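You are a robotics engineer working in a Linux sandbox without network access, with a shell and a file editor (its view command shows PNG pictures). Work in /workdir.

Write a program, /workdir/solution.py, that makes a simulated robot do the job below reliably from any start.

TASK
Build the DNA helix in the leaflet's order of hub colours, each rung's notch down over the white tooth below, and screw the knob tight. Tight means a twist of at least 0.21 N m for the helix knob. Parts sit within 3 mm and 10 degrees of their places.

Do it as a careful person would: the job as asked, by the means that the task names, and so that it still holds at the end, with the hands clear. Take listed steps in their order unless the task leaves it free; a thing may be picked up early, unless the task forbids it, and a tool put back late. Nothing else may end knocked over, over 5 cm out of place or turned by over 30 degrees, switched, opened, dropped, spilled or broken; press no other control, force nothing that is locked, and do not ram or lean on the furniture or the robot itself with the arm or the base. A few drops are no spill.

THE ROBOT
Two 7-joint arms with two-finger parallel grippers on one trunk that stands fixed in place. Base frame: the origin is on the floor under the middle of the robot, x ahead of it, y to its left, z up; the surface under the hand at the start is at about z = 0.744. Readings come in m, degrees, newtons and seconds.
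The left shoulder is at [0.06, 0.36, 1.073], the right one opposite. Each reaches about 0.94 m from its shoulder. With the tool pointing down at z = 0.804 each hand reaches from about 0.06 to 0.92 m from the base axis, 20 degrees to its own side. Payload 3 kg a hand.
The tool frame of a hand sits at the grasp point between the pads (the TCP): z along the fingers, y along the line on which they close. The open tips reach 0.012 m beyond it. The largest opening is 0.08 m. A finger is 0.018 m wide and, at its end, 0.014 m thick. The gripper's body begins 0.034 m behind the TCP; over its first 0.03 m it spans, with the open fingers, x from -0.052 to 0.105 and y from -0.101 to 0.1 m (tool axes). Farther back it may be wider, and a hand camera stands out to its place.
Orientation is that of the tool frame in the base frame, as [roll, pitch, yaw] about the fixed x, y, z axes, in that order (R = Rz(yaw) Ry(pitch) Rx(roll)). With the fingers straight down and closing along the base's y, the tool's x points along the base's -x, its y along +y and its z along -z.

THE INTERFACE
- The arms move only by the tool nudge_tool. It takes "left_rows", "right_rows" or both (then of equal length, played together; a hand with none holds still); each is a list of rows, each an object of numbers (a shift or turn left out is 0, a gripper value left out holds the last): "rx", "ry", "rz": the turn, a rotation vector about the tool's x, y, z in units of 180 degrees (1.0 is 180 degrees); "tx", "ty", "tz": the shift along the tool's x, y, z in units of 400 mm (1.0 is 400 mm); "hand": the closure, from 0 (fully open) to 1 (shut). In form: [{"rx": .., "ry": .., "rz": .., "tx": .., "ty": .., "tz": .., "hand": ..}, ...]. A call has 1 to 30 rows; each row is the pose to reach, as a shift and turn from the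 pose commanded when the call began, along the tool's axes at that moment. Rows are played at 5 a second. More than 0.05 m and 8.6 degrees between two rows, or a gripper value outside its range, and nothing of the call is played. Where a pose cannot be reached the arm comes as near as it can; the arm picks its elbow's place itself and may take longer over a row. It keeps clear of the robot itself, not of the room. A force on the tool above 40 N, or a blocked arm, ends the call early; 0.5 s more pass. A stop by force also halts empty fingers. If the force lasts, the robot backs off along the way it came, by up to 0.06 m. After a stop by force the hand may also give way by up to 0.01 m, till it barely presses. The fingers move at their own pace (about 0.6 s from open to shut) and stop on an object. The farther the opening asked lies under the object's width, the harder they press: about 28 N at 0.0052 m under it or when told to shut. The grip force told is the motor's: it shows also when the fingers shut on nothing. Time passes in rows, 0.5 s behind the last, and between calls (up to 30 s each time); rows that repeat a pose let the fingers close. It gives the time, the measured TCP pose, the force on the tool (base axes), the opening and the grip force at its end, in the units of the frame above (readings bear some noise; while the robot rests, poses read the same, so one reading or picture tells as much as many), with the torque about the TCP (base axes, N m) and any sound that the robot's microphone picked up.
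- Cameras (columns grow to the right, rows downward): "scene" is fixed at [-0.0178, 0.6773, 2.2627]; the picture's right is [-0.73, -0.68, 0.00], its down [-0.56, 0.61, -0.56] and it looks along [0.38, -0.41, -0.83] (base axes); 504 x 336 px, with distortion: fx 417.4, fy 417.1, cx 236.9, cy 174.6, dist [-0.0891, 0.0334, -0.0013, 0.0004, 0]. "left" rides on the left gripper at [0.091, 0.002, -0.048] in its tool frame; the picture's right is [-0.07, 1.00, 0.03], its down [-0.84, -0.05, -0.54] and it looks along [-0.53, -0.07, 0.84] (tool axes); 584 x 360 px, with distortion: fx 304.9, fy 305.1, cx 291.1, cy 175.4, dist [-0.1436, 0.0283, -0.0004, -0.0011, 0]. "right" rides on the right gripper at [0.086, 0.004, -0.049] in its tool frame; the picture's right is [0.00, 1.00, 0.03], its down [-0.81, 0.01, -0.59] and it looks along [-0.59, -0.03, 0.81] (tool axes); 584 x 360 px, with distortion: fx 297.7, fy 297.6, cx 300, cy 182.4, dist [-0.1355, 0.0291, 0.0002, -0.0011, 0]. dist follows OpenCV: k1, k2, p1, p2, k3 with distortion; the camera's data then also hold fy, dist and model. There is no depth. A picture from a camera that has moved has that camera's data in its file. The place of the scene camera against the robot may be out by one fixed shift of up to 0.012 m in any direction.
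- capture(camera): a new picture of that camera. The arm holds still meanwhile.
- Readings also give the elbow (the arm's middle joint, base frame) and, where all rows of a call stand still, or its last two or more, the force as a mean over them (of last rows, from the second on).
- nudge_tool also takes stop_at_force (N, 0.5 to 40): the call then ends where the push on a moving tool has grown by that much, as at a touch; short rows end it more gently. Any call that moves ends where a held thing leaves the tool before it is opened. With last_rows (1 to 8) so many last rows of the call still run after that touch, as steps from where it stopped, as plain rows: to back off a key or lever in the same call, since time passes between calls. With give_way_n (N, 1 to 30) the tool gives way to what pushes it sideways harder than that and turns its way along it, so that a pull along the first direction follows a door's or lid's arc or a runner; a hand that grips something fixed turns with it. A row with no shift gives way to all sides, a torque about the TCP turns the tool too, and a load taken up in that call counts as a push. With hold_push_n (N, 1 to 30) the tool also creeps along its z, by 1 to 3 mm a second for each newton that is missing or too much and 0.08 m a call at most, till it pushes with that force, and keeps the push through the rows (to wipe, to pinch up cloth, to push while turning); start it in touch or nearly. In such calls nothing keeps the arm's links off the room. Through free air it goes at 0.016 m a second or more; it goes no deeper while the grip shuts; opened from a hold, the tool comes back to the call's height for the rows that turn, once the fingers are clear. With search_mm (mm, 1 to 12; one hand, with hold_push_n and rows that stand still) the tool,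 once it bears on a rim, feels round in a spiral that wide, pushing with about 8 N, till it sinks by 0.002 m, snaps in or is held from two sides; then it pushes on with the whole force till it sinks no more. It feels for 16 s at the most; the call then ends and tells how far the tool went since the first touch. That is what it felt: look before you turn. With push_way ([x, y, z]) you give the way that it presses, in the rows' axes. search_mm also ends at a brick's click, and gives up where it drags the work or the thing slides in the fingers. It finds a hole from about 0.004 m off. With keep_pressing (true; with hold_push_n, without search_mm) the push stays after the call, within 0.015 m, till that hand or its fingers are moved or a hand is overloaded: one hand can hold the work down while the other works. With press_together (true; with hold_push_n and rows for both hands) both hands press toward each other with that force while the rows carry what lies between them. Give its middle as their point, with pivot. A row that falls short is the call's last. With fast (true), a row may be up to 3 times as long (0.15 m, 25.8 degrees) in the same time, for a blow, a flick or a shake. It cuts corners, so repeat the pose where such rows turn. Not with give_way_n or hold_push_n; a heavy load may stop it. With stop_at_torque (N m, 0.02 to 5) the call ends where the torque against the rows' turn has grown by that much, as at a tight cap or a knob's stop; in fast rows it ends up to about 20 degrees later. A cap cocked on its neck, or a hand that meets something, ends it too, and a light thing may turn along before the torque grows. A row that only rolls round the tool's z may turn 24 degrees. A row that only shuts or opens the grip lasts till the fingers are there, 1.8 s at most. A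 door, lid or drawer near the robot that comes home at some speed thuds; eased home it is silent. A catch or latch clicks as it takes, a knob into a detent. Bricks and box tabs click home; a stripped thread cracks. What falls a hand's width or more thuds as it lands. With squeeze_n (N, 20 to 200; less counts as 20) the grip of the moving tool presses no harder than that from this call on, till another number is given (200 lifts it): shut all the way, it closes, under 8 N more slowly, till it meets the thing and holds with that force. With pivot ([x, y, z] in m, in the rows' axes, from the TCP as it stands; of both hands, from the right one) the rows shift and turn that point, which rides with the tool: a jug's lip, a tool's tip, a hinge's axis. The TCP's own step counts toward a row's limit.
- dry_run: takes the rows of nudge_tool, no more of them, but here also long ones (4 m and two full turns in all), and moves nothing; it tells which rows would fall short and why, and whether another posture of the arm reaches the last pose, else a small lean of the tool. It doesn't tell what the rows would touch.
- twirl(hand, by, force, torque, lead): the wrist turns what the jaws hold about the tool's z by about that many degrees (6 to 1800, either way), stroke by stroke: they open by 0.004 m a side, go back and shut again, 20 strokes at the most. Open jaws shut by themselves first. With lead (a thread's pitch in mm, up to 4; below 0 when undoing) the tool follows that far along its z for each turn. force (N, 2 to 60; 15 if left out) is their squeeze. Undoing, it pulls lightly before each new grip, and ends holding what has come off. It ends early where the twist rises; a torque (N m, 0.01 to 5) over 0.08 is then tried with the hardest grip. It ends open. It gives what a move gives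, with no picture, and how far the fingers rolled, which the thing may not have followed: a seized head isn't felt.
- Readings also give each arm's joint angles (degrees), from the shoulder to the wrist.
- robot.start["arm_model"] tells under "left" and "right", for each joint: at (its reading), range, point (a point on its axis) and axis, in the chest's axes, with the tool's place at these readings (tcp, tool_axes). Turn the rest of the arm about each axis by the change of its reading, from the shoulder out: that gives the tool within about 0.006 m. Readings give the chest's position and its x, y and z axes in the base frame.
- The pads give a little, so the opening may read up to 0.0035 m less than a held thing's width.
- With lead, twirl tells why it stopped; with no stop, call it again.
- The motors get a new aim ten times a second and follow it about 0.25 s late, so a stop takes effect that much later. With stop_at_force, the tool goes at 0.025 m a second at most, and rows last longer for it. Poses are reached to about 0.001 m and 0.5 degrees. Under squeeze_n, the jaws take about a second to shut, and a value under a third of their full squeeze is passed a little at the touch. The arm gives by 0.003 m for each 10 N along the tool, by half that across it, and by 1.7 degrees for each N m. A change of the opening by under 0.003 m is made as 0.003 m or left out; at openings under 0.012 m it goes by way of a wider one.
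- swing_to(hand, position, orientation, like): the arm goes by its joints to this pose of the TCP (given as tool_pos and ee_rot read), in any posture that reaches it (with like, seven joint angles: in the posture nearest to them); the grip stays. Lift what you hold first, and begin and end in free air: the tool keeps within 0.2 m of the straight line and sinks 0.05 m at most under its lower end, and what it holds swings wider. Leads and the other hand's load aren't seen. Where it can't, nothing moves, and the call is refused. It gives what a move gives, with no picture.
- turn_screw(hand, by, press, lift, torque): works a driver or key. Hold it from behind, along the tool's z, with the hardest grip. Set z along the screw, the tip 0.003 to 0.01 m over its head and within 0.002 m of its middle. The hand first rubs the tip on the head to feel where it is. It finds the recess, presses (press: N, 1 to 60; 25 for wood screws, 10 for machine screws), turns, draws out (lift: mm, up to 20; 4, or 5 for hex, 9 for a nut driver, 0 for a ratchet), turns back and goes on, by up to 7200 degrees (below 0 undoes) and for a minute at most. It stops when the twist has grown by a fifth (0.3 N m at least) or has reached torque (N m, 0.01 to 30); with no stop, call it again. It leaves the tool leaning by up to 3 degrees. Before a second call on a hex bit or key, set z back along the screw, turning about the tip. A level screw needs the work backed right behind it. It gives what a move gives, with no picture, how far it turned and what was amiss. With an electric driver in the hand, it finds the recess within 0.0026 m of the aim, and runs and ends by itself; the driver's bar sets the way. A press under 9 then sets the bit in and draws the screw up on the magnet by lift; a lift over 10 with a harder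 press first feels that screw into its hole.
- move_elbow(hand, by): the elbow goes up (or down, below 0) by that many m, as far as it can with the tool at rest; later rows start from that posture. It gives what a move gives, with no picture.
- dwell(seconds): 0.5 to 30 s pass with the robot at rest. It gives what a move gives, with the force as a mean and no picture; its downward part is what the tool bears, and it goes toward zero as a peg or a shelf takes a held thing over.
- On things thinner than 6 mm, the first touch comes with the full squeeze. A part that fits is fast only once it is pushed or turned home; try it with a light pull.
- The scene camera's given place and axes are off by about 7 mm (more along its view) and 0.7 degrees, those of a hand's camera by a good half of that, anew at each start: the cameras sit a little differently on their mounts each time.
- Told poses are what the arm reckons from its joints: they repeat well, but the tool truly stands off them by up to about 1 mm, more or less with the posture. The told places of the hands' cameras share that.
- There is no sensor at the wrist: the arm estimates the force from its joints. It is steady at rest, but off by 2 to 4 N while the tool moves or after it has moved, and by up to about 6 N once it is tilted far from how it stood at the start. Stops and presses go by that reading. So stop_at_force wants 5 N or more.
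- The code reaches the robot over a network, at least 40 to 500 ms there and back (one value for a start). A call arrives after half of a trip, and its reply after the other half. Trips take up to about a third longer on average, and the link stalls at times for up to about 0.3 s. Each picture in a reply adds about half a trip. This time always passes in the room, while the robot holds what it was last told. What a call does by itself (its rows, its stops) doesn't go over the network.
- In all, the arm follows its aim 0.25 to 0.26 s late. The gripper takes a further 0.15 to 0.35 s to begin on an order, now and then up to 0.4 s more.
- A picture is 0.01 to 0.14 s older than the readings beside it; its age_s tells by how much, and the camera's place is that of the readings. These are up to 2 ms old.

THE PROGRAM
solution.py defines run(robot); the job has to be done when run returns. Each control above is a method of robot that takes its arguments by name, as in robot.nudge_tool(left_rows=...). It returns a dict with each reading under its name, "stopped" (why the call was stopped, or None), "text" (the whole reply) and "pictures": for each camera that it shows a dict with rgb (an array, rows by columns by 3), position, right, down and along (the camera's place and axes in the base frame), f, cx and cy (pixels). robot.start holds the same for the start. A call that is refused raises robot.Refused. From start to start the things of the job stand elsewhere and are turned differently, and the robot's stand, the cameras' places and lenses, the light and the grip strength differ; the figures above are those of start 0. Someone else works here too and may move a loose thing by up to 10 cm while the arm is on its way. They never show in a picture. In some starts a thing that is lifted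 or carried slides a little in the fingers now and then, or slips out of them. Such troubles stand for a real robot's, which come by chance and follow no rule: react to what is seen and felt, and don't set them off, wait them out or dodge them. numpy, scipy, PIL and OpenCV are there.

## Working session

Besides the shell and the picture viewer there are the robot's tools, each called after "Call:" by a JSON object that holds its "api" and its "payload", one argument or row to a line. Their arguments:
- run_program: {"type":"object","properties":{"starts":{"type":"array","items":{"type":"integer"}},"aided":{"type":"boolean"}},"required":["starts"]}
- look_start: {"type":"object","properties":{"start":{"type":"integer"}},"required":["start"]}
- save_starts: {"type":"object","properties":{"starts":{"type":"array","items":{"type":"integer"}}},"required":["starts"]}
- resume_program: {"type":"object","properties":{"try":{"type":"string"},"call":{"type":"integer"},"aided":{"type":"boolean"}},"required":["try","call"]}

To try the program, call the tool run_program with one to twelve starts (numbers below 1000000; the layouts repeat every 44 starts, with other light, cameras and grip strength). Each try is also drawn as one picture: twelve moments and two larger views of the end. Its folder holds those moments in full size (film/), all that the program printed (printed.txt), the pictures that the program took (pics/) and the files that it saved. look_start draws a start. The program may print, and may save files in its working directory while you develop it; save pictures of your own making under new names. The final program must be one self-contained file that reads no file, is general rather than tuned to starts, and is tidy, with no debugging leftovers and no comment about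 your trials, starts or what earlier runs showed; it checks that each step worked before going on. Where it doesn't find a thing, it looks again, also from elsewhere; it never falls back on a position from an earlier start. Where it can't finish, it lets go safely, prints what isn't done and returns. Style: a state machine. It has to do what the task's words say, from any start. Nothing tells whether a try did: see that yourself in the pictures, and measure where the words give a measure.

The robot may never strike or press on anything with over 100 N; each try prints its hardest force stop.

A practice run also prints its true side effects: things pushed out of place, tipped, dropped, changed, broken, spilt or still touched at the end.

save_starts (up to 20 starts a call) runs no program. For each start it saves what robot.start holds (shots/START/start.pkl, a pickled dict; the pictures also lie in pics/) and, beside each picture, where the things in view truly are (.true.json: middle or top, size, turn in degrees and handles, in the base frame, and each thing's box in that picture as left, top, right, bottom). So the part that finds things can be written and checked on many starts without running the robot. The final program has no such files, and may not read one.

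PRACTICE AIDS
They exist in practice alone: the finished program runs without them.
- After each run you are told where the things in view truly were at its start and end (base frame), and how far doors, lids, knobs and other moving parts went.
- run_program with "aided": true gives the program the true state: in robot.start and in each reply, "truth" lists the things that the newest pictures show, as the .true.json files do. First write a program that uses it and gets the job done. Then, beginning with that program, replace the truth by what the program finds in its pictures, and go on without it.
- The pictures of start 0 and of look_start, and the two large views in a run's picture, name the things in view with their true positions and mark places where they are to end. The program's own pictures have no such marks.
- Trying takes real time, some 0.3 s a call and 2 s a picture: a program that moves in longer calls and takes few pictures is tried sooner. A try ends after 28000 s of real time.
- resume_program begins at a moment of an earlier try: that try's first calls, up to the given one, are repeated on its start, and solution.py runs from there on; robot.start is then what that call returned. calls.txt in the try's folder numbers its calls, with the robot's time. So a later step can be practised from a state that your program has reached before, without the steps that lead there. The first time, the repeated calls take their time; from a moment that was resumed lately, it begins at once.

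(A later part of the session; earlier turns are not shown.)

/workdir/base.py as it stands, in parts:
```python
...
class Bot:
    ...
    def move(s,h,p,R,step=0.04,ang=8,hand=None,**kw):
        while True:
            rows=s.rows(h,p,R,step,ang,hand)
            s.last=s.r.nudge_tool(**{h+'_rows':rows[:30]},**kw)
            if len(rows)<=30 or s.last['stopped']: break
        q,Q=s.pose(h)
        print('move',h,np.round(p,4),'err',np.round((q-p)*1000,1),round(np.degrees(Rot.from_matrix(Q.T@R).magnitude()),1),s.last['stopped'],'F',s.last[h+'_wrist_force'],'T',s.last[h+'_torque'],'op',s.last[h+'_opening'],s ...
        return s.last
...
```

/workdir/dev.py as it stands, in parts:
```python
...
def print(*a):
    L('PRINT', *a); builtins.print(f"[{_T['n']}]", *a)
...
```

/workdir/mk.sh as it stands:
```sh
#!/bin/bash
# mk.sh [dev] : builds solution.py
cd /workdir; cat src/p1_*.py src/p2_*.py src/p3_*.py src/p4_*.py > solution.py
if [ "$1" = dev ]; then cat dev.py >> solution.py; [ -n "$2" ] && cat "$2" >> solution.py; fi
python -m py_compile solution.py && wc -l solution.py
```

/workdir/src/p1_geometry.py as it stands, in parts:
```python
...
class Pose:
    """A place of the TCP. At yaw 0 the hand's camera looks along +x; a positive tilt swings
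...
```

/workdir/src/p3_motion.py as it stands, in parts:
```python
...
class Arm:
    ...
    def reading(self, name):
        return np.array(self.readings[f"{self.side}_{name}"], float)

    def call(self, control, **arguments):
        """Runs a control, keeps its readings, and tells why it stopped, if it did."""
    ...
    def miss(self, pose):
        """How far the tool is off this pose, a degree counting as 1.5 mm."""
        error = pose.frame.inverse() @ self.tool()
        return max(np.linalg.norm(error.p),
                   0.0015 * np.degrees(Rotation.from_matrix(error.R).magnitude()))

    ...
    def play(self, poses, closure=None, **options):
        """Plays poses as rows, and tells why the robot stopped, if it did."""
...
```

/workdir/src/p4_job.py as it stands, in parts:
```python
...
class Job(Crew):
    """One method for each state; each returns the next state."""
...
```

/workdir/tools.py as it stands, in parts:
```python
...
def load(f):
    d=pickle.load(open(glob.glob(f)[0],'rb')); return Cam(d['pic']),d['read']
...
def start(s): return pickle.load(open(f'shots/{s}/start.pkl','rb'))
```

```bash
cd /workdir && python -c "
import pickle
d=pickle.load(open('shots/0/start.pkl','rb'))
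print(d.keys())
import pprint
pprint.pprint(d['arm_model'],width=200)
print(d['text'])
"; cat vt.py | head -60
```

```text
dict_keys(['stopped', 'text', 'clock', 'left_tool_pos', 'left_ee_rot', 'left_wrist_force', 'left_torque', 'left_opening', 'left_grasp_force', 'left_joint angles', 'left_elbow', 'right_tool_pos', 'right_ee_rot', 'right_wrist_force', 'right_torque', 'right_opening', 'right_grasp_force', 'right_joint angles', 'right_elbow', 'chest position', 'chest axes', 'pictures', 'arm_model'])
{'left': {'at': [13.2, -2.47, 4.9, 119.7, 0.18, 62.83, 17.98],
          'axis': [[0.0, 0.0, -1.0], [0.2284, 0.9736, 0.0], [0.0419, -0.0098, -0.9991], [0.3106, 0.9505, 0.0037], [-0.8457, 0.2746, 0.4577], [0.3093, 0.951, 0.001], [0.0008, -0.0013, 1.0]],
          'point': [[0.06, 0.36, 0.0], [0.06, 0.36, 0.0], [0.0468, 0.3631, 0.3157], [0.1251, 0.3375, 0.3192], [0.4856, 0.2201, 0.2168], [0.4856, 0.2201, 0.2168], [0.5692, 0.193, 0.1097]],
          'range': [[-164.0, 164.0], [-99.0, 99.0], [-164.0, 164.0], [6.0, 174.0], [-164.0, 164.0], [-33.0, 179.0], [-209.0, 119.0]],
          'slides': [False, False, False, False, False, False, False],
          'tcp': [0.5692, 0.1931, 0.0097],
          'tool_axes': [[-1.0, 0.0006, 0.0008], [0.0006, 1.0, 0.0013], [-0.0008, 0.0013, -1.0]]},
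 'right': {'at': [6.68, -4.86, 5.32, 120.61, 0.5, 64.21, 11.77],
           'axis': [[0.0, 0.0, 1.0], [-0.1164, 0.9932, 0.0], [-0.0842, -0.0099, 0.9964], [-0.2076, 0.9782, -0.0079], [0.8816, 0.1836, -0.4348], [-0.2039, 0.979, -0.0001], [0.0003, 0.0, -1.0]],
           'point': [[0.06, -0.36, 0.0], [0.06, -0.36, 0.0], [0.0334, -0.3631, 0.3149], [0.1138, -0.346, 0.3218], [0.4873, -0.2675, 0.2292], [0.4873, -0.2675, 0.2292], [0.5735, -0.2495, 0.1222]],
           'range': [[-164.0, 164.0], [-99.0, 99.0], [-164.0, 164.0], [6.0, 174.0], [-164.0, 164.0], [-33.0, 179.0], [-209.0, 119.0]],
           'slides': [False, False, False, False, False, False, False],
           'tcp': [0.5735, -0.2495, 0.0222],
           'tool_axes': [[-1.0, 0.0001, -0.0003], [0.0001, 1.0, 0.0], [0.0003, 0.0, -1.0]]}}
clock: 0.0
left_tool_pos: [0.5692, 0.1929, 1.0827]
left_ee_rot: [179.9, 0.0, 180.0]
left_wrist_force: [0.0, 0.0, -0.1]
left_torque: [-0.01, 0.0, 0.0]
left_opening: 0.08
left_grasp_force: 0.0
left_joint angles: [13.2, -2.5, 4.9, 119.7, 0.2, 62.8, 18.0]
left_elbow: [0.125, 0.3369, 1.3921]
right_tool_pos: [0.5735, -0.2497, 1.0953]
right_ee_rot: [180.0, 0.0, 180.0]
right_wrist_force: [0.0, 0.0, 0.0]
right_torque: [0.0, 0.0, 0.01]
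right_opening: 0.08
right_grasp_force: 0.0
right_joint angles: [6.7, -4.9, 5.3, 120.6, 0.5, 64.2, 11.8]
right_elbow: [0.114, -0.3461, 1.395]
chest position: [0.0, -0.0003, 1.073]
chest axes: [[1.0, -0.0002, 0.0], [0.0002, 1.0, 0.0], [0.0, 0.0, 1.0]]
# offline helpers for the vision part
import pickle,glob,json,time,sys
import os
for _f in sorted(glob.glob('/workdir/src/p[1-4]_*.py')): exec(compile(open(_f).read(),_f,'exec'))
def snaps(run,tag='*'):
    out=[]
    for f in sorted(glob.glob(f'/workdir/runs/{run}/snap_*_{tag}.pkl')):
        d=pickle.load(open(f,'rb')); d['name']=os.path.basename(f)[5:-4]
        c=np.array(d['pic']['position']); r=d['read']
        d['hand']=min(('left','right'),key=lambda h:np.linalg.norm(c-r[h+'_tool_pos']))
        e=r[d['hand']+'_ee_rot']; d['tool']=placed(r[d['hand']+'_tool_pos'],e[2],e[1],e[0]); d['opening']=r[d['hand']+'_opening']
        out.append(d)
    return out
def truth(s):
    things={}
    for f in glob.glob(f'/workdir/shots/{s}/pics/*.true.json'):
        for t in json.load(open(f))['things']: things[(t['name'],tuple(t['centre']))]=t
    return list(things.values())
def mkview(d,cast,fix=None):
    fr=told_frame(d['pic'])
    if fix is not None: fr=fr@fix
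    return View(d['pic'],fr,cast,moved(finger_parts(d['opening'],0.006),d['tool']))
def draw(view,items,scale=2,box=None,g=0.7):
    im=(255*np.clip(view.rgb/255.,0,1)**g).astype(np.uint8)[...,::-1].copy()
    im[view.blind>0]//=2
    im=cv2.resize(im,None,fx=scale,fy=scale,interpolation=cv2.INTER_CUBIC)
    for fr,parts,scr in items:
        for tone,pts,nrm in outline(view,fr,parts,scr):
            for u in view.project(fr(pts)):
                cv2.circle(im,(int(round((u[0]+.5)*scale-.5)),int(round((u[1]+.5)*scale-.5))),0 if scale<3 else 1,(255,0,255),-1)
    if box is not None: im=im[int(box[1]*scale):int(box[3]*scale),int(box[0]*scale):int(box[2]*scale)]
    return im[::-1,::-1]
def tile(ims,cols,out):
    H=max(i.shape[0] for i in ims); W=max(i.shape[1] for i in ims)
    ims=[cv2.copyMakeBorder(np.ascontiguousarray(i),0,H-i.shape[0],0,W-i.shape[1],0) for i in ims]
    while len(ims)%cols: ims.append(np.zeros_like(ims[0]))
    cv2.imwrite(out,np.vstack([np.hstack(ims[i:i+cols]) for i in range(0,len(ims),cols)]))
np.set_printoptions(precision=4,suppress=True,linewidth=160)
```

```bash
cd /workdir && sed -n 571,606p runs/018_start2/log.txt | cut -c1-260; echo; sed -n 498,522p runs/018_start3/log.txt | cut -c1-260
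```

```text
[451 691s] STATE fetch level 1
[452 695s]     nudge l 11 {} [0.6595, 0.3012, 0.8635] [-179.8, -8.2, 174.7] F [-2.1, 0.2, 2.0] T [-0.07, -0.25, -0.08] op 0.0796  
[453 696s]     nudge l 1 {} [0.6596, 0.301, 0.8638] [-179.8, -8.1, 174.6] F [-1.9, 0.1, 2.1] T [-0.05, -0.22, -0.06] op 0.0796  
[454 696s]   capture left
[454 696s] close blue [0.6636 0.3024 0.7439] -57.8 true [0.663, 0.302, 0.753] yaw -58.0 tilt 0 z [0.744, 0.763]
[455 700s]     nudge r 14 {} [0.3298, -0.4497, 1.0697] [-179.8, 0.0, -180.0] F [1.0, 0.2, -1.7] T [-0.02, 0.07, -0.17] op 0.0799  
[456 701s]     nudge l 1 {} [0.6594, 0.301, 0.8636] [-179.8, -8.1, 174.6] F [-1.4, -0.4, 1.0] T [0.05, -0.04, -0.1] op 0.0281  
[457 702s]     nudge l 1 {} [0.6594, 0.301, 0.8636] [-179.8, -8.1, 174.6] F [-1.4, -0.4, 0.9] T [0.03, -0.05, -0.09] op 0.0281  
[458 704s]     nudge l 9 {} [0.6464, 0.3275, 0.8075] [179.9, 0.3, 122.1] F [-1.3, -0.7, 2.1] T [-0.11, -0.2, -0.03] op 0.0281  
[459 706s]     nudge l 2 {} [0.6467, 0.3275, 0.8077] [179.9, 0.3, 122.2] F [-1.2, -0.7, 2.0] T [-0.11, -0.2, -0.04] op 0.0281  
[460 706s]     nudge l 2 {} [0.647, 0.3287, 0.8074] [-179.9, -0.2, 122.2] F [-1.0, -0.2, 1.7] T [-0.01, -0.07, -0.08] op 0.0281  
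[461 708s]     nudge l 1 {} [0.6469, 0.3288, 0.8073] [-179.9, -0.2, 122.2] F [-1.0, -0.2, 1.7] T [-0.02, -0.07, -0.09] op 0.0281  
[462 708s]   capture left
[462 708s] fit pick_up d [0.2 0.5 0. ] [0.  0.  1.6] sup 0.63 126 | at [0.6641 0.3024 0.7439] -56.2 true [0.663, 0.302, 0.753] yaw -58.0 tilt 0 z [0.744, 0.763]
[463 709s]     nudge l 2 {} [0.6471, 0.3295, 0.7832] [-179.9, -0.2, 122.2] F [-1.1, -0.3, 0.9] T [0.21, -0.08, -0.04] op 0.0281  
[464 712s]     nudge l 10 {'stop_at_force': 8.0} [0.6472, 0.3292, 0.757] [-179.9, -0.2, 122.2] F [-0.8, -0.6, 1.4] T [-0.02, 0.09, -0.02] op 0.0281  
[465 713s]     nudge l 1 {} [0.6472, 0.3292, 0.757] [-179.9, -0.2, 122.2] F [-0.7, -0.5, 1.4] T [-0.01, 0.07, 0.0] op 0.0111  
[466 714s]     nudge l 1 {} [0.6472, 0.3292, 0.757] [-179.9, -0.2, 122.2] F [-0.7, -0.5, 1.5] T [-0.03, 0.08, -0.01] op 0.0111  
[467 716s]     nudge l 6 {} [0.6471, 0.3293, 0.8066] [-179.9, -0.2, 122.2] F [-0.2, 0.0, -0.3] T [0.02, 0.12, -0.06] op 0.0111  
[467 716s] pick True left w 0.0114 tilt 0.0 op 0.028 cost 0.0 true [0.664, 0.302, 0.803] yaw -58.0 tilt 0 z [0.793, 0.813]
[468 721s]     nudge l 26 {} [0.4349, -0.1075, 0.8088] [-179.9, -0.3, 170.9] F [-0.7, -0.3, 1.9] T [0.08, 0.0, -0.18] op 0.0111  
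[469 722s]     nudge l 2 {} [0.4352, -0.1076, 0.8091] [-179.9, -0.3, 170.9] F [-0.6, -0.3, 2.0] T [0.08, -0.02, -0.17] op 0.0111  
[470 723s]     nudge l 6 {} [0.4353, -0.1075, 0.809] [-179.9, -0.4, 171.8] F [-0.7, -0.3, 2.0] T [0.06, -0.04, -0.15] op 0.0111  
[471 724s]     nudge l 2 {} [0.4353, -0.1075, 0.809] [-179.9, -0.4, 171.8] F [-0.7, -0.4, 2.0] T [0.06, -0.05, -0.16] op 0.0111  
[472 725s]     nudge l 6 {} [0.4353, -0.1076, 0.809] [-179.9, -0.4, 171.8] F [-0.7, -0.4, 1.9] T [0.07, -0.06, -0.14] op 0.0111  
[473 726s]     nudge l 2 {} [0.4353, -0.1075, 0.809] [-179.9, -0.4, 171.8] F [-0.8, -0.4, 2.0] T [0.07, -0.05, -0.15] op 0.0111  
[473 726s] PRINT FETCH: the left arm does not get to [ 0.444 -0.193  0.803]
[473 726s] STATE recover level 1
[474 727s]     nudge l 7 {} [0.4353, -0.1076, 0.8101] [-179.9, -0.4, 171.2] F [-0.8, -0.4, 1.7] T [0.04, -0.09, -0.25] op 0.0111  
[475 728s]     nudge l 2 {} [0.4353, -0.1076, 0.81] [-179.9, -0.4, 171.3] F [-0.7, -0.4, 1.6] T [0.05, -0.08, -0.24] op 0.0111  
[476 729s]     nudge l 7 {} [0.4356, -0.1083, 0.8097] [-179.9, -0.4, 170.3] F [-0.9, -0.6, 1.6] T [0.02, -0.06, -0.17] op 0.0111  
[477 730s]     nudge l 2 {} [0.4357, -0.1083, 0.8097] [-179.9, -0.4, 170.3] F [-0.9, -0.6, 1.5] T [0.04, -0.05, -0.17] op 0.0111  
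[478 731s]     nudge l 7 {} [0.4357, -0.1083, 0.8096] [-179.9, -0.4, 169.7] F [-0.8, -0.5, 1.4] T [0.04, 0.05, -0.14] op 0.0111  
[479 732s]     nudge l 2 {} [0.4357, -0.1083, 0.8096] [-179.9, -0.4, 169.8] F [-0.8, -0.5, 1.5] T [0.04, 0.05, -0.14] op 0.0111  
[479 732s] PRINT RECOVER: the left arm does not get to [ 0.454 -0.156  0.803]
[479 732s] STATE recover level 1

[397 604s] STATE align level 3
[398 608s]     nudge r 16 {} [0.7473, 0.0165, 0.9783] [180.0, 27.1, -82.3] F [-1.2, 2.3, 1.7] T [-0.24, -0.11, -0.06] op 0.0116  
[399 610s]     nudge r 4 {} [0.7468, 0.0166, 0.9576] [179.9, 27.1, -82.3] F [-2.6, 2.7, 0.5] T [0.02, -0.17, -0.22] op 0.0116  
[400 611s]     nudge r 2 {} [0.7469, 0.0165, 0.9578] [179.9, 27.1, -82.3] F [-2.6, 2.7, 0.4] T [0.03, -0.15, -0.22] op 0.0116  
[401 612s]     nudge r 2 {} [0.7495, 0.0165, 0.9578] [179.9, 27.1, -82.3] F [-1.6, 2.4, 0.3] T [0.01, -0.03, -0.15] op 0.0116  
[402 613s]     nudge r 2 {} [0.7495, 0.0165, 0.9579] [179.9, 27.1, -82.3] F [-1.7, 2.7, 0.1] T [-0.01, -0.04, -0.15] op 0.0116  
[403 614s]     nudge r 2 {} [0.75, 0.0159, 0.958] [179.9, 27.1, -82.8] F [-0.7, 2.6, -0.1] T [-0.21, 0.08, -0.09] op 0.0116  
[404 615s]     nudge r 2 {} [0.7501, 0.0159, 0.958] [179.9, 27.1, -82.8] F [-0.5, 2.5, 0.0] T [-0.2, 0.1, -0.08] op 0.0116  
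[405 618s]     nudge l 12 {} [0.5991, 0.1061, 1.0368] [-179.7, 32.2, 157.8] F [-0.8, 0.0, -0.5] T [0.21, 0.16, -0.29] op 0.08  
[406 619s]     nudge l 1 {} [0.5992, 0.1063, 1.0368] [-179.7, 32.2, 157.8] F [-0.8, 0.0, -0.6] T [0.2, 0.13, -0.24] op 0.08  
[407 619s]   capture left
[407 619s] rod [ 0.3323  0.9432 -0.    ] 0.0
[407 619s] fit sight_held d [-0.4 -0.   0.7] [-0.  -0.7  0. ] sup 0.8 75 | at [0.7459 0.051  0.9427] 97.3 true [0.746, 0.051, 0.951] yaw 97.0 tilt 0 z [0.942, 0.961]
[408 620s]     nudge r 1 {} [0.7505, 0.0162, 0.9581] [-179.7, 26.8, -82.6] F [-1.6, 2.1, -0.6] T [-0.15, -0.01, -0.05] op 0.0116  
[409 620s]   capture right
[409 620s] rod [-0.9953 -0.0964  0.    ] 0.0
[410 622s]     nudge r 7 {} [0.7508, 0.0148, 0.9602] [-179.7, 26.8, -82.6] F [-0.7, 2.8, 0.3] T [-0.2, 0.08, -0.03] op 0.0116  
[411 623s]     nudge r 2 {} [0.7507, 0.015, 0.9599] [-179.7, 26.8, -82.6] F [-0.7, 2.7, 0.4] T [-0.19, 0.08, -0.03] op 0.0116  
[412 624s]     nudge r 3 {} [0.7518, 0.0139, 0.9588] [-179.7, 26.8, -83.1] F [-1.7, 2.7, 1.0] T [-0.29, -0.1, -0.17] op 0.0116  
[413 625s]     nudge r 2 {} [0.7518, 0.014, 0.9589] [-179.7, 26.8, -83.1] F [-1.8, 2.6, 0.9] T [-0.28, -0.12, -0.17] op 0.0116  
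[414 626s]     nudge r 3 {} [0.7519, 0.014, 0.959] [-179.7, 26.8, -83.1] F [-1.2, 1.5, -0.2] T [-0.1, 0.16, -0.07] op 0.0116  
[415 627s]     nudge r 2 {} [0.7513, 0.0144, 0.9587] [-179.7, 26.8, -83.1] F [-1.0, 1.9, -0.2] T [-0.13, -0.02, -0.07] op 0.0116  
[415 627s] PRINT ALIGN: the right arm does not get to [0.75  0.018 0.957]
[415 627s] STATE recover level 3
[416 628s]     nudge r 4 {'stop_at_force': 15.0} [0.7505, 0.0138, 0.9679] [-179.7, 26.8, -83.1] F [-1.2, 2.1, 0.1] T [-0.09, 0.0, -0.3] op 0.0116  
```

```bash
cd /workdir && cat > tmp/j.py <<'E'
import pickle,glob,sys
for f in sorted(glob.glob(f'/workdir/runs/{sys.argv[1]}/st_*.pkl'))[int(sys.argv[2]):int(sys.argv[3])]:
    d=pickle.load(open(f,'rb')); r=d['readings']
    print(f.split('/')[-1][3:-4].ljust(18), *[f"{s[0]} {[round(x) for x in r[s+'_joint angles']]} {[round(x,2) for x in r[s+'_tool_pos']]}" for s in ('left','right')])
E
python tmp/j.py 018_start2 0 32; echo; python tmp/j.py 018_start24 0 17
```

```text
0002_survey        l [30, -2, 5, 132, 0, 50, 34] [0.48, 0.08, 1.0] r [3, -33, 4, 154, 3, 59, 5] [0.41, -0.31, 1.05]
0014_calibrate     l [21, 11, -3, 96, 2, 76, 17] [0.64, 0.17, 1.12] r [2, 6, 4, 103, 0, 74, 6] [0.64, -0.3, 1.12]
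0078_survey        l [46, 27, -30, 121, 13, 36, 81] [0.62, 0.21, 0.86] r [23, 28, -14, 97, 2, 54, 70] [0.73, -0.25, 0.96]
0090_read          l [40, 12, -25, 97, 6, 75, 14] [0.64, 0.17, 1.11] r [13, 6, -8, 103, 1, 73, 5] [0.64, -0.3, 1.11]
0097_survey        l [17, -59, -30, 160, -26, 76, 7] [0.33, 0.45, 1.07] r [23, 44, 7, 56, -14, 43, 14] [0.84, 0.02, 1.15]
0110_measure_stand l [38, 12, -23, 97, 5, 75, 15] [0.64, 0.17, 1.11] r [8, 6, -2, 103, 0, 73, 6] [0.64, -0.3, 1.11]
0129_fetch         l [124, 60, -148, 160, 28, 77, -45] [0.33, 0.45, 1.07] r [-3, 25, 28, 114, -7, 38, -45] [0.63, -0.09, 0.92]
0147_align         l [29, 25, -27, 132, 76, 36, -129] [0.58, 0.32, 0.81] r [-27, -51, 8, 162, 7, 69, -25] [0.33, -0.45, 1.07]
0161_recover       l [97, 56, -69, 100, 37, 47, 46] [0.62, -0.06, 0.96] r [2, 29, 4, 77, 28, 86, -114] [0.71, -0.21, 1.09]
0169_survey        l [54, 30, 2, 128, 61, -5, -52] [0.46, -0.05, 0.81] r [-27, -51, 8, 162, 7, 69, -24] [0.33, -0.45, 1.07]
0183_fetch         l [69, 20, -59, 96, 18, 77, 6] [0.64, 0.17, 1.11] r [-20, 7, 27, 104, -2, 73, 8] [0.64, -0.3, 1.11]
0199_align         l [34, -70, -43, 158, -40, 86, 20] [0.33, 0.45, 1.07] r [-36, 72, 48, 62, -21, 67, -100] [0.8, -0.41, 0.81]
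0218_thread        l [108, -49, -82, 133, -46, 36, -14] [0.57, 0.12, 1.06] r [5, 16, 22, 126, -27, 13, 25] [0.61, -0.06, 0.96]
0222_recover       l [108, -49, -82, 133, -46, 36, -14] [0.57, 0.12, 1.06] r [6, 17, 20, 127, -29, 12, 27] [0.61, -0.06, 0.95]
0230_survey        l [34, -69, -43, 158, -39, 86, 20] [0.33, 0.45, 1.07] r [60, 30, -22, 136, -52, -16, 50] [0.42, 0.04, 0.81]
0244_fetch         l [70, 20, -61, 96, 18, 77, 6] [0.64, 0.17, 1.11] r [-15, 8, 22, 102, -3, 74, 8] [0.64, -0.3, 1.11]
0266_fetch         l [35, -70, -43, 158, -40, 86, 20] [0.33, 0.45, 1.07] r [-8, 12, 27, 156, -24, 14, 18] [0.41, -0.2, 0.8]
0282_align         l [35, -70, -43, 158, -40, 86, 20] [0.33, 0.45, 1.07] r [6, 34, 33, 127, -109, 10, 89] [0.43, 0.04, 0.81]
0299_thread        l [108, -50, -82, 133, -47, 37, -14] [0.57, 0.12, 1.06] r [-17, 22, 44, 124, -47, 19, 38] [0.61, -0.06, 0.96]
0303_recover       l [108, -50, -82, 133, -47, 37, -14] [0.57, 0.12, 1.06] r [-16, 23, 43, 124, -48, 19, 39] [0.61, -0.06, 0.95]
0311_survey        l [34, -70, -43, 158, -40, 86, 20] [0.33, 0.45, 1.07] r [-11, 31, 39, 135, -117, 12, 96] [0.44, -0.05, 0.81]
0349_fetch         l [56, 34, -52, 76, 26, 85, -14] [0.7, 0.13, 1.11] r [-41, 34, 67, 86, -31, 84, 7] [0.7, -0.26, 1.11]
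0363_align         l [32, -68, -41, 159, -38, 84, 18] [0.33, 0.45, 1.07] r [-18, 34, 46, 136, -119, 16, 94] [0.44, -0.05, 0.81]
0385_thread        l [106, -44, -82, 134, -40, 33, -18] [0.57, 0.12, 1.06] r [-22, 24, 50, 123, -51, 22, 41] [0.61, -0.06, 0.96]
0389_recover       l [106, -44, -82, 134, -40, 33, -18] [0.57, 0.12, 1.06] r [-22, 26, 50, 123, -53, 22, 42] [0.61, -0.06, 0.95]
0398_survey        l [31, -67, -41, 159, -37, 84, 17] [0.33, 0.45, 1.07] r [-91, -31, 141, 135, 115, 11, -93] [0.44, -0.05, 0.81]
0412_fetch         l [65, 17, -54, 97, 15, 76, 8] [0.64, 0.17, 1.12] r [-104, -25, 99, 102, 25, 78, -11] [0.64, -0.3, 1.12]
0426_align         l [32, -67, -41, 158, -38, 84, 17] [0.33, 0.45, 1.07] r [-89, -24, 128, 150, 142, 15, -119] [0.41, -0.2, 0.81]
0438_thread        l [106, -44, -82, 134, -39, 34, -18] [0.57, 0.12, 1.06] r [-90, -31, 120, 122, 59, 23, -36] [0.61, -0.06, 0.96]
0447_check_rung    l [106, -44, -82, 134, -39, 34, -18] [0.57, 0.12, 1.06] r [-100, -38, 136, 123, 86, 15, -59] [0.58, -0.07, 0.85]
0451_fetch         l [106, -44, -82, 134, -39, 34, -18] [0.57, 0.12, 1.06] r [-100, -38, 136, 123, 86, 15, -59] [0.58, -0.07, 0.85]
0473_recover       l [164, -99, -92, 110, -98, 91, 85] [0.44, -0.11, 0.81] r [-53, -58, 30, 160, 26, 75, -42] [0.33, -0.45, 1.07]

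0002_survey        l [-28, -22, 0, 142, 0, 60, -28] [0.43, 0.56, 1.07] r [1, -21, 0, 144, 0, 58, 1] [0.48, -0.35, 1.05]
0038_calibrate     l [-3, 28, 31, 76, -14, 83, 7] [0.7, 0.14, 1.12] r [3, 18, 6, 86, -2, 79, -10] [0.7, -0.27, 1.12]
0077_recover       l [40, 58, -11, 55, 4, 68, 89] [0.72, -0.06, 0.9] r [-11, -51, -7, 161, -6, 70, -13] [0.33, -0.45, 1.07]
0077_survey        l [40, 58, -11, 55, 4, 68, 89] [0.72, -0.06, 0.9] r [-11, -51, -7, 161, -6, 70, -13] [0.33, -0.45, 1.07]
0115_calibrate     l [19, 26, 1, 76, 0, 82, -1] [0.7, 0.14, 1.11] r [0, 19, 10, 86, -4, 78, -9] [0.7, -0.27, 1.12]
0154_recover       l [48, 61, -28, 55, 21, 69, 82] [0.72, -0.06, 0.89] r [-14, -51, -5, 162, -4, 69, -15] [0.33, -0.45, 1.07]
0154_survey        l [48, 61, -28, 55, 21, 69, 82] [0.72, -0.06, 0.89] r [-14, -51, -5, 162, -4, 69, -15] [0.33, -0.45, 1.07]
0192_calibrate     l [39, 27, -26, 76, 11, 82, -7] [0.7, 0.14, 1.12] r [-2, 19, 13, 86, -4, 78, -9] [0.7, -0.26, 1.12]
0231_recover       l [57, 67, -48, 54, 40, 73, 77] [0.72, -0.06, 0.9] r [-15, -50, -3, 161, -3, 69, -16] [0.33, -0.45, 1.07]
0231_survey        l [57, 67, -48, 54, 40, 73, 77] [0.72, -0.06, 0.9] r [-15, -50, -3, 161, -3, 69, -16] [0.33, -0.45, 1.07]
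0269_calibrate     l [53, 33, -48, 75, 24, 85, -14] [0.7, 0.14, 1.11] r [-3, 19, 14, 87, -5, 78, -8] [0.7, -0.26, 1.12]
0304_recover       l [164, -86, -90, 74, -88, 88, 38] [0.71, 0.01, 0.9] r [7, 18, 15, 143, -13, 21, 9] [0.49, -0.17, 0.81]
0304_survey        l [164, -86, -90, 74, -88, 88, 38] [0.71, 0.01, 0.9] r [7, 18, 15, 143, -13, 21, 9] [0.49, -0.17, 0.81]
0342_calibrate     l [153, -69, -80, 72, -71, 108, 30] [0.7, 0.13, 1.12] r [-2, 19, 13, 87, -5, 78, -8] [0.7, -0.26, 1.12]
0350_recover       l [164, -91, -92, 96, -91, 89, 38] [0.55, -0.08, 0.85] r [-2, 19, 13, 87, -5, 78, -8] [0.7, -0.26, 1.12]
0350_survey        l [164, -91, -92, 96, -91, 89, 38] [0.55, -0.08, 0.85] r [-2, 19, 13, 87, -5, 78, -8] [0.7, -0.26, 1.12]
0388_calibrate     l [152, -67, -82, 72, -68, 106, 29] [0.7, 0.14, 1.12] r [-2, 19, 13, 86, -5, 78, -9] [0.7, -0.27, 1.11]
```

```bash
cd /workdir && python tmp/j.py 018_start3 0 36; grep -h "TEXT" runs/018_start3/log.txt | head -5; python - <<'E'
import pickle
d=pickle.load(open('/workdir/runs/018_start3/st_0415_recover.pkl','rb'))
print(d['readings'])
E
sed -n 398,416p runs/018_start3/calls.txt | cut -c1-200
```

```text
0002_survey        l [5, 4, -2, 126, 0, 50, 3] [0.6, 0.33, 0.99] r [24, 1, 4, 127, 0, 52, 28] [0.53, -0.11, 1.01]
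0014_calibrate     l [13, 11, 6, 97, 0, 75, 18] [0.64, 0.17, 1.12] r [12, 6, -6, 103, 1, 74, 5] [0.64, -0.3, 1.12]
0082_survey        l [32, 36, -26, 104, 14, 44, 81] [0.7, 0.28, 0.86] r [36, 46, -27, 85, 18, 53, 79] [0.76, -0.19, 0.87]
0094_read          l [29, 12, -12, 96, 3, 76, 16] [0.64, 0.17, 1.12] r [26, 6, -21, 103, 3, 74, 4] [0.64, -0.3, 1.12]
0102_survey        l [40, 49, -20, 51, -13, 54, 49] [0.83, -0.01, 1.12] r [26, 6, -21, 103, 3, 74, 4] [0.64, -0.3, 1.12]
0114_measure_stand l [28, 11, -12, 97, 3, 75, 16] [0.64, 0.17, 1.12] r [25, 6, -20, 103, 3, 74, 4] [0.64, -0.3, 1.12]
0133_fetch         l [36, -71, -44, 158, -41, 88, 21] [0.33, 0.45, 1.07] r [20, 47, 10, 74, 1, 53, -51] [0.74, -0.0, 0.91]
0152_fetch         l [36, -71, -44, 158, -41, 87, 21] [0.33, 0.45, 1.07] r [52, 39, -13, 105, 13, 37, 64] [0.55, 0.05, 0.81]
0168_align         l [145, -57, -119, 126, -109, 34, 70] [0.55, 0.06, 0.81] r [20, -60, -33, 160, -29, 78, 9] [0.33, -0.45, 1.07]
0180_thread        l [151, -53, -112, 100, -77, 50, 58] [0.71, 0.06, 0.96] r [139, -41, -112, 97, -12, 49, -57] [0.72, -0.13, 1.07]
0190_check_rung    l [151, -61, -117, 105, -92, 46, 68] [0.68, 0.06, 0.85] r [139, -41, -112, 97, -12, 49, -57] [0.72, -0.13, 1.07]
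0194_fetch         l [151, -61, -117, 105, -92, 46, 68] [0.68, 0.06, 0.85] r [139, -41, -112, 97, -12, 49, -57] [0.72, -0.13, 1.07]
0218_fetch         l [45, -79, -47, 157, -46, 95, 28] [0.33, 0.45, 1.07] r [161, -66, -115, 105, -70, 61, 38] [0.55, 0.02, 0.8]
0235_align         l [44, -78, -47, 157, -46, 94, 27] [0.33, 0.45, 1.07] r [150, -68, -114, 118, -108, 42, 60] [0.55, 0.02, 0.81]
0264_thread        l [110, -75, -83, 118, -64, 58, -18] [0.65, 0.22, 1.05] r [160, -66, -107, 89, -85, 54, 46] [0.72, 0.04, 0.96]
0268_recover       l [110, -75, -83, 118, -64, 58, -18] [0.65, 0.22, 1.05] r [161, -66, -108, 90, -85, 53, 46] [0.71, 0.04, 0.95]
0277_survey        l [43, -77, -47, 157, -45, 94, 27] [0.33, 0.45, 1.07] r [151, -67, -115, 118, -109, 41, 63] [0.55, 0.02, 0.81]
0291_fetch         l [137, -29, -105, 95, -27, 80, 36] [0.64, 0.17, 1.12] r [116, -49, -84, 100, -47, 90, 37] [0.64, -0.3, 1.12]
0306_align         l [40, -75, -46, 157, -43, 91, 24] [0.33, 0.45, 1.07] r [151, -67, -115, 118, -107, 41, 61] [0.55, 0.02, 0.81]
0313_thread        l [110, -69, -85, 119, -59, 54, -20] [0.66, 0.22, 1.05] r [160, -64, -108, 90, -83, 53, 46] [0.71, 0.04, 0.96]
0321_check_rung    l [110, -69, -85, 119, -59, 54, -20] [0.66, 0.22, 1.05] r [156, -73, -109, 97, -97, 51, 54] [0.68, 0.02, 0.87]
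0325_fetch         l [110, -69, -85, 119, -59, 54, -20] [0.66, 0.22, 1.05] r [156, -73, -109, 97, -97, 51, 54] [0.68, 0.02, 0.87]
0347_fetch         l [158, -58, -119, 111, -65, 55, 110] [0.55, 0.02, 0.81] r [49, -83, -49, 156, -49, 99, 31] [0.33, -0.45, 1.07]
0363_align         l [49, -83, -48, 156, -48, 99, 31] [0.33, 0.45, 1.07] r [148, -72, -112, 119, -110, 46, 60] [0.55, 0.01, 0.81]
0370_thread        l [109, -56, -79, 134, -81, 48, 46] [0.57, 0.14, 1.05] r [156, -77, -99, 85, -75, 56, -3] [0.73, 0.02, 0.96]
0378_check_rung    l [109, -56, -79, 134, -81, 48, 46] [0.57, 0.14, 1.05] r [151, -80, -104, 92, -79, 48, -2] [0.71, -0.01, 0.88]
0382_fetch         l [109, -56, -79, 134, -81, 48, 46] [0.57, 0.14, 1.05] r [151, -80, -104, 92, -79, 48, -2] [0.71, -0.01, 0.88]
0397_align         l [48, -82, -48, 156, -48, 98, 30] [0.33, 0.45, 1.07] r [156, -86, -107, 62, -50, 80, -100] [0.75, -0.15, 0.81]
0415_recover       l [119, -48, -87, 128, -82, 45, 55] [0.6, 0.11, 1.04] r [164, -84, -91, 65, -64, 73, -51] [0.75, 0.01, 0.96]
0425_survey        l [48, -82, -48, 156, -48, 98, 30] [0.33, 0.45, 1.07] r [150, -70, -113, 119, -108, 45, 60] [0.55, 0.02, 0.81]
0439_fetch         l [135, -36, -99, 94, -34, 84, 40] [0.64, 0.17, 1.12] r [116, -52, -83, 99, -50, 93, 38] [0.64, -0.3, 1.12]
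0450_recover       l [43, -77, -46, 157, -45, 94, 27] [0.33, 0.45, 1.07] r [150, -69, -113, 119, -108, 43, 60] [0.55, 0.01, 0.81]
0450_survey        l [43, -77, -46, 157, -45, 94, 27] [0.33, 0.45, 1.07] r [150, -69, -113, 119, -108, 43, 60] [0.55, 0.01, 0.81]
0464_fetch         l [137, -29, -106, 95, -27, 80, 36] [0.64, 0.17, 1.12] r [116, -51, -83, 100, -49, 92, 38] [0.64, -0.3, 1.12]
0479_align         l [38, -72, -44, 157, -41, 89, 22] [0.33, 0.45, 1.07] r [162, -79, -108, 110, -112, 55, 66] [0.53, 0.11, 0.81]
0485_recover       l [38, -72, -44, 157, -41, 89, 22] [0.33, 0.45, 1.07] r [164, -83, -90, 65, -63, 75, -50] [0.75, 0.02, 0.98]
{'left_tool_pos': [0.5993, 0.1062, 1.0368], 'left_ee_rot': [-179.7, 32.2, 157.8], 'left_wrist_force': [-1.1, -0.4, -0.6], 'left_torque': [0.26, 0.02, -0.28], 'left_opening': 0.08, 'left_grasp_force': 0.1, 'left_joint angles': [118.8, -48.4, -87.0, 128.3, -81.8, 44.8, 54.6], 'left_elbow': [0.2452, 0.5252, 1.2859], 'right_tool_pos': [0.7513, 0.0144, 0.9587], 'right_ee_rot': [-179.7, 26.8, -83.1], 'right_wrist_force': [-1.0, 1.9, -0.2], 'right_torque': [-0.13, -0.02, -0.07], 'right_opening': 0.0116, 'right_grasp_force': 19.9, 'right_joint angles': [163.5, -84.5, -91.1, 65.3, -64.3, 73.4, -50.7], 'right_elbow': [0.385, -0.3701, 1.102], 'chest position': [-0.0001, -0.0001, 1.073], 'chest axes': [[1.0, 0.0, 0.0], [0.0, 1.0, 0.0], [0.0, 0.0, 1.0]], 'left_mean force': [-1.16, -0.38, -0.58], 'right_mean force': [-1.11, 1.82, -0.31]}
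398 608.2 s nudge_tool
399 609.6 s nudge_tool
400 610.7 s nudge_tool
401 611.8 s nudge_tool
402 612.8 s nudge_tool
403 613.9 s nudge_tool
404 615.0 s nudge_tool
405 618.2 s nudge_tool
406 619.1 s nudge_tool
407 619.2 s capture
408 620.3 s nudge_tool
409 620.4 s capture
410 621.6 s nudge_tool
411 622.6 s nudge_tool
412 623.7 s nudge_tool
413 624.8 s nudge_tool
414 625.8 s nudge_tool
415 626.9 s nudge_tool
416 628.4 s nudge_tool
```

```bash
cd /workdir && grep -h "STATE align\|STATE thread\| rod \|fit sight\|PRINT\|tooth\|mount\|table \|fit pick\|close " runs/018_start2/log.txt | head -90 | sed 's/tilt/t/; s/sight_held//' | cut -c1-190
```

```text
[24 38s] table left 0.7399 [0.649, -0.043, 0.835] yaw 25.0 t 0 z [0.74, 0.931]
[35 63s] table right 0.7398 [0.649, -0.043, 0.835] yaw 25.0 t 0 z [0.74, 0.931]
[58 90s] mount [-0.0007  0.0001 -0.0018] 0.1719687867749542 [3, 4, 2, 5, 3, 4, 3]
[58 90s] mount [-0.0003 -0.0001 -0.0011] 0.18068998253203006 [3, 4, 2, 4, 3, 3, 2]
[78 117s] mount [ 0.0003 -0.0011 -0.0036] 0.13270178055313409 [5, 4, 4, 5, 5, 5]
[78 117s] mount [ 0.0003 -0.0002 -0.0007] 0.1454622258302436 [5, 4, 5, 5, 5, 5]
[97 148s] PRINT The leaflet's order: red, blue, green, yellow, yellow, red, green, blue, red, yellow
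[129 196s] tooth 24.609116820877006 6 [ 0.6486 -0.0429  0.7399] [0.649, -0.043, 0.835] yaw 25.0 t 0 z [0.74, 0.931]
[132 200s] close red [0.5905 0.29   0.7439] -66.1 true [0.591, 0.29, 0.753] yaw -67.0 t 0 z [0.744, 0.763]
[140 213s] fit pick_up d [-0.4 -0.5  0. ] [ 0.   0.  -1.3] sup 0.66 106 | at [0.5899 0.2902 0.7439] -67.3 true [0.591, 0.29, 0.753] yaw -67.0 t 0 z [0.744, 0.763]
[147 223s] STATE align level 0
[154 237s] rod [-0.93   -0.3674  0.    ] -0.4
[154 237s] fit  d [ 1.4 -0.  -1.1] [-0.  -1.2  0. ] sup 0.58 90 | at [ 0.6498 -0.0424  0.9378] 24.4 true [0.649, -0.043, 0.949] yaw 24.0 t 0 z [0.939, 0.958]
[156 238s] rod [-0.4371  0.8994  0.    ] -0.2
[159 241s] rod [-0.9299 -0.3679  0.    ] -0.4
[159 241s] fit  d [-2.   0.   0.1] [-0. -2.  0.] sup 0.59 91 | at [ 0.6472 -0.0436  0.9395] 24.3 true [0.648, -0.043, 0.951] yaw 24.0 t 1 z [0.94, 0.961]
[161 243s] rod [-0.4378  0.8991  0.    ] -0.2
[161 243s] PRINT ALIGN: the red rung has slid too far in the fingers
[186 284s] close red [ 0.7993 -0.3711  0.7439] 97.2 true [0.8, -0.372, 0.753] yaw 97.0 t 0 z [0.744, 0.763]
[194 297s] fit pick_up d [-2.4  0.   0. ] [ 0.   0.  -1.4] sup 0.64 104 | at [ 0.7996 -0.3735  0.7439] 95.8 true [0.8, -0.372, 0.753] yaw 97.0 t 0 z [0.744, 0.763]
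[199 305s] STATE align level 0
[206 318s] rod [ 0.8945  0.447  -0.    ] 0.4
[206 318s] fit  d [ 4.8  0.  -0.9] [ 0.  -0.7 -0. ] sup 0.61 76 | at [ 0.6531 -0.0422  0.9375] 24.1 true [0.65, -0.043, 0.947] yaw 24.0 t 0 z [0.937, 0.956]
[208 319s] rod [-0.3767  0.9264  0.    ] 0.0
[211 322s] rod [ 0.8946  0.4469 -0.    ] 0.4
[211 322s] fit  d [-0.6 -0.   0.4] [0.  0.2 0. ] sup 0.65 75 | at [ 0.6481 -0.0439  0.9393] 24.2 true [0.645, -0.044, 0.948] yaw 24.0 t 1 z [0.938, 0.959]
[213 324s] rod [-0.3734  0.9277  0.    ] 0.0
[216 327s] rod [ 0.8945  0.447  -0.    ] 0.4
[216 327s] fit  d [-0.2 -0.  -0.2] [ 0.  -0.4 -0. ] sup 0.62 74 | at [ 0.6486 -0.043   0.9384] 24.2 true [0.646, -0.043, 0.948] yaw 24.0 t 1 z [0.937, 0.958]
[218 328s] rod [-0.3701  0.929   0.    ] 0.2
[218 328s] STATE thread level 0
[222 334s] fit  d [-0.3 -0.   0.2] [ 0.  -1.4 -0. ] sup 0.65 75 | at [ 0.649  -0.0429  0.9308] 24.5 true [0.645, -0.043, 0.94] yaw 25.0 t 0 z [0.931, 0.95]
[222 334s] PRINT THREAD: the red rung did not go on to the rod
[247 375s] close red [ 0.4816 -0.0791  0.7399] -47.1 true [0.482, -0.079, 0.749] yaw -45.0 t 0 z [0.74, 0.759]
[255 387s] fit pick_up d [ 1.2 -0.1  0. ] [0.  0.  2.4] sup 0.8 124 | at [ 0.4822 -0.08    0.7399] -44.7 true [0.482, -0.079, 0.749] yaw -45.0 t 0 z [0.74, 0.759]
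[270 415s] close red [0.4483 0.0696 0.7399] 47.7 true [0.449, 0.069, 0.749] yaw 48.0 t 0 z [0.74, 0.759]
[277 427s] fit pick_up d [-2.4 -0.6  0. ] [ 0.   0.  -2.1] sup 0.75 106 | at [0.4471 0.0674 0.7399] 45.6 true [0.449, 0.069, 0.749] yaw 48.0 t 0 z [0.74, 0.759]
[282 436s] STATE align level 0
[287 445s] rod [ 0.8963  0.4434 -0.    ] 0.6
[287 445s] fit  d [ 2.6 -0.   0.1] [ 0.  -1.1  0. ] sup 0.65 72 | at [ 0.6509 -0.0427  0.9397] 24.4 true [0.647, -0.043, 0.949] yaw 25.0 t 0 z [0.939, 0.959]
[289 446s] rod [-0.3761  0.9266  0.    ] 0.4
[292 450s] rod [ 0.8965  0.4431 -0.    ] 0.6
[292 450s] fit  d [-0.6 -0.   0.1] [ 0.  -0.3  0. ] sup 0.66 73 | at [ 0.6483 -0.0435  0.9389] 24.5 true [0.645, -0.044, 0.948] yaw 25.0 t 1 z [0.938, 0.959]
[294 451s] rod [-0.3729  0.9279  0.    ] 0.4
[297 454s] rod [ 0.8965  0.4431 -0.    ] 0.8
[297 454s] fit  d [-0.2 -0.   0.1] [0.  0.3 0. ] sup 0.6 73 | at [ 0.6483 -0.0421  0.9397] 24.6 true [0.645, -0.042, 0.949] yaw 25.0 t 1 z [0.938, 0.96]
[299 455s] rod [-0.3657  0.9307  0.    ] 0.4
[299 455s] STATE thread level 0
[303 461s] rod [ 0.8965  0.4431 -0.    ] 0.8
[303 461s] fit  d [-0.1 -0.   0.2] [ 0.  -0.7 -0. ] sup 0.61 72 | at [ 0.648  -0.0419  0.9315] 24.5 true [0.645, -0.043, 0.941] yaw 25.0 t 1 z [0.93, 0.951]
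[303 461s] PRINT THREAD: the red rung did not go on to the rod
[352 542s] close red [ 0.4686 -0.0285  0.7399] 38.7 true [0.47, -0.029, 0.749] yaw 39.0 t 0 z [0.74, 0.759]
[358 551s] fit pick_up d [-1.3 -1.2  0. ] [ 0.   0.  -0.7] sup 0.71 103 | at [ 0.4683 -0.0303  0.7399] 38.1 true [0.47, -0.029, 0.749] yaw 39.0 t 0 z [0.74, 0.759]
[363 560s] STATE align level 0
[368 569s] rod [ 0.8959  0.4442 -0.    ] 0.2
[368 569s] fit  d [-2.4 -0.   1.7] [ 0.  -0.6 -0. ] sup 0.64 69 | at [ 0.6466 -0.0441  0.9398] 24.8 true [0.649, -0.043, 0.948] yaw 24.0 t 0 z [0.939, 0.958]
[370 570s] rod [-0.3813  0.9245  0.    ] 0.6
[373 574s] rod [ 0.8958  0.4444 -0.    ] 0.2
[373 574s] fit  d [ 0.5 -0.   0.1] [ 0.  -0.5 -0. ] sup 0.6 70 | at [ 0.6488 -0.0418  0.9391] 24.9 true [0.651, -0.041, 0.948] yaw 24.0 t 1 z [0.938, 0.958]
[375 575s] rod [-0.3732  0.9278  0.    ] 0.4
[378 578s] rod [ 0.8958  0.4444 -0.    ] 0.2
[378 578s] fit  d [ 4.5 -0.  -0.5] [ 0.  -0.8  0. ] sup 0.7 73 | at [ 0.6525 -0.0407  0.9385] 24.8 true [0.651, -0.041, 0.947] yaw 24.0 t 1 z [0.937, 0.957]
[380 579s] rod [-0.3775  0.926   0.    ] 0.6
[383 583s] rod [ 0.8958  0.4444 -0.    ] 0.2
[383 583s] fit  d [ 0.1 -0.  -0.2] [ 0.  -0.3  0. ] sup 0.68 73 | at [ 0.6485 -0.0423  0.939 ] 24.4 true [0.647, -0.043, 0.948] yaw 24.0 t 1 z [0.937, 0.959]
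[385 584s] rod [-0.3706  0.9288  0.    ] 0.4
[385 584s] STATE thread level 0
[389 590s] fit  d [-0.2 -0.  -0.1] [ 0.  -1.6 -0. ] sup 0.56 71 | at [ 0.649  -0.0423  0.9303] 24.3 true [0.647, -0.043, 0.94] yaw 24.0 t 2 z [0.929, 0.951]
[389 590s] PRINT THREAD: the red rung did not go on to the rod
[415 633s] close red [ 0.4454 -0.1851  0.7399] 23.8 true [0.445, -0.186, 0.749] yaw 24.0 t 0 z [0.74, 0.759]
[421 643s] fit pick_up d [ 0.9 -0.6  0. ] [ 0.   0.  -0.3] sup 0.78 99 | at [ 0.4464 -0.1853  0.7399] 23.5 true [0.445, -0.186, 0.749] yaw 24.0 t 0 z [0.74, 0.759]
[426 651s] STATE align level 0
[431 661s] rod [ 0.8953  0.4455 -0.    ] 0.4
[431 661s] fit  d [ 1.5 -0.   0.4] [ 0.  -0.4 -0. ] sup 0.64 72 | at [ 0.6498 -0.0424  0.9393] 24.7 true [0.648, -0.042, 0.948] yaw 24.0 t 0 z [0.938, 0.958]
[433 662s] rod [-0.3798  0.9251  0.    ] -0.2
[436 666s] rod [ 0.8954  0.4453 -0.    ] 0.4
[436 666s] fit  d [-0.1 -0.   0.3] [ 0. -0.  0.] sup 0.67 72 | at [ 0.6482 -0.0432  0.9395] 24.7 true [0.646, -0.043, 0.948] yaw 25.0 t 1 z [0.938, 0.959]
[438 667s] rod [-0.3818  0.9243  0.    ] 0.0
[438 667s] STATE thread level 0
[441 672s] fit  d [ 0.3 -0.  -0.4] [ 0.  -0.5  0. ] sup 0.63 70 | at [ 0.6505 -0.0429  0.924 ] 24.6 true [0.648, -0.043, 0.933] yaw 24.0 t 0 z [0.923, 0.943]
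[454 696s] close blue [0.6636 0.3024 0.7439] -57.8 true [0.663, 0.302, 0.753] yaw -58.0 t 0 z [0.744, 0.763]
[462 708s] fit pick_up d [0.2 0.5 0. ] [0.  0.  1.6] sup 0.63 126 | at [0.6641 0.3024 0.7439] -56.2 true [0.663, 0.302, 0.753] yaw -58.0 t 0 z [0.744, 0.763]
[473 726s] PRINT FETCH: the left arm does not get to [ 0.444 -0.193  0.803]
[479 732s] PRINT RECOVER: the left arm does not get to [ 0.454 -0.156  0.803]
[485 738s] PRINT RECOVER: the left arm does not get to [ 0.454 -0.156  0.803]
[491 744s] PRINT RECOVER: the left arm does not get to [ 0.454 -0.156  0.803]
[497 750s] PRINT RECOVER: the left arm does not get to [ 0.454 -0.156  0.803]
[503 756s] PRINT RECOVER: the left arm does not get to [ 0.454 -0.156  0.803]
[509 762s] PRINT RECOVER: the left arm does not get to [ 0.454 -0.156  0.803]
[515 768s] PRINT RECOVER: the left arm does not get to [ 0.454 -0.156  0.803]
```

```bash
cd /workdir && cat > tmp/x_elbow.py <<'E'
def _run(robot):
    job = Job(robot); a = job.arms[0]
    def show(t): builtins.print(t.ljust(8), round(_T['clock'],1), a.reading('joint angles').round(0), 'elbow', a.reading('elbow').round(3), 'miss', round(a.miss(a.aim)*1000,1))
    park = Pose(np.array([0.33, 0.45, 1.07]), 0.0)
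    goals = [park, Pose(np.array([0.45,-0.05,0.86]),-20,27), Pose(np.array([0.55,0.0,1.0]),-110,27), park, Pose(np.array([0.42,0.1,0.86]),-80,27), Pose(np.array([0.55,0.15,1.05]),-20,42), park]
    for i,g in enumerate(goals):
        a.move(g); show('move')
        try:
            a.call('move_elbow', hand='left', by=0.2); show('elbow')
            if i in (0,1): builtins.print([l for l in a.readings['text'].split('\n') if not l.startswith(('left_','right_','chest','truth'))])
        except Trouble as t: builtins.print(t)
    try:
        a.call('move_elbow', hand='left', by=0.2); show('again')
    except Trouble as t: builtins.print(t)
    a.play([a.aim]); show('row')
    r = robot.r.dry_run(left_rows=[{'tx':-1.0}]); builtins.print(r)
    a.call('swing_to', hand='left', position=list(map(float,a.reading('tool_pos'))), orientation=list(map(float,a.reading('ee_rot'))), like=[-18,-50,0,160,0,70,-18]); show('swing')
    builtins.print([l for l in a.readings['text'].split('\n') if not l.startswith(('left_','right_','chest','truth'))])
E
./mk.sh dev tmp/x_elbow.py
```

```text
1910 solution.py
```

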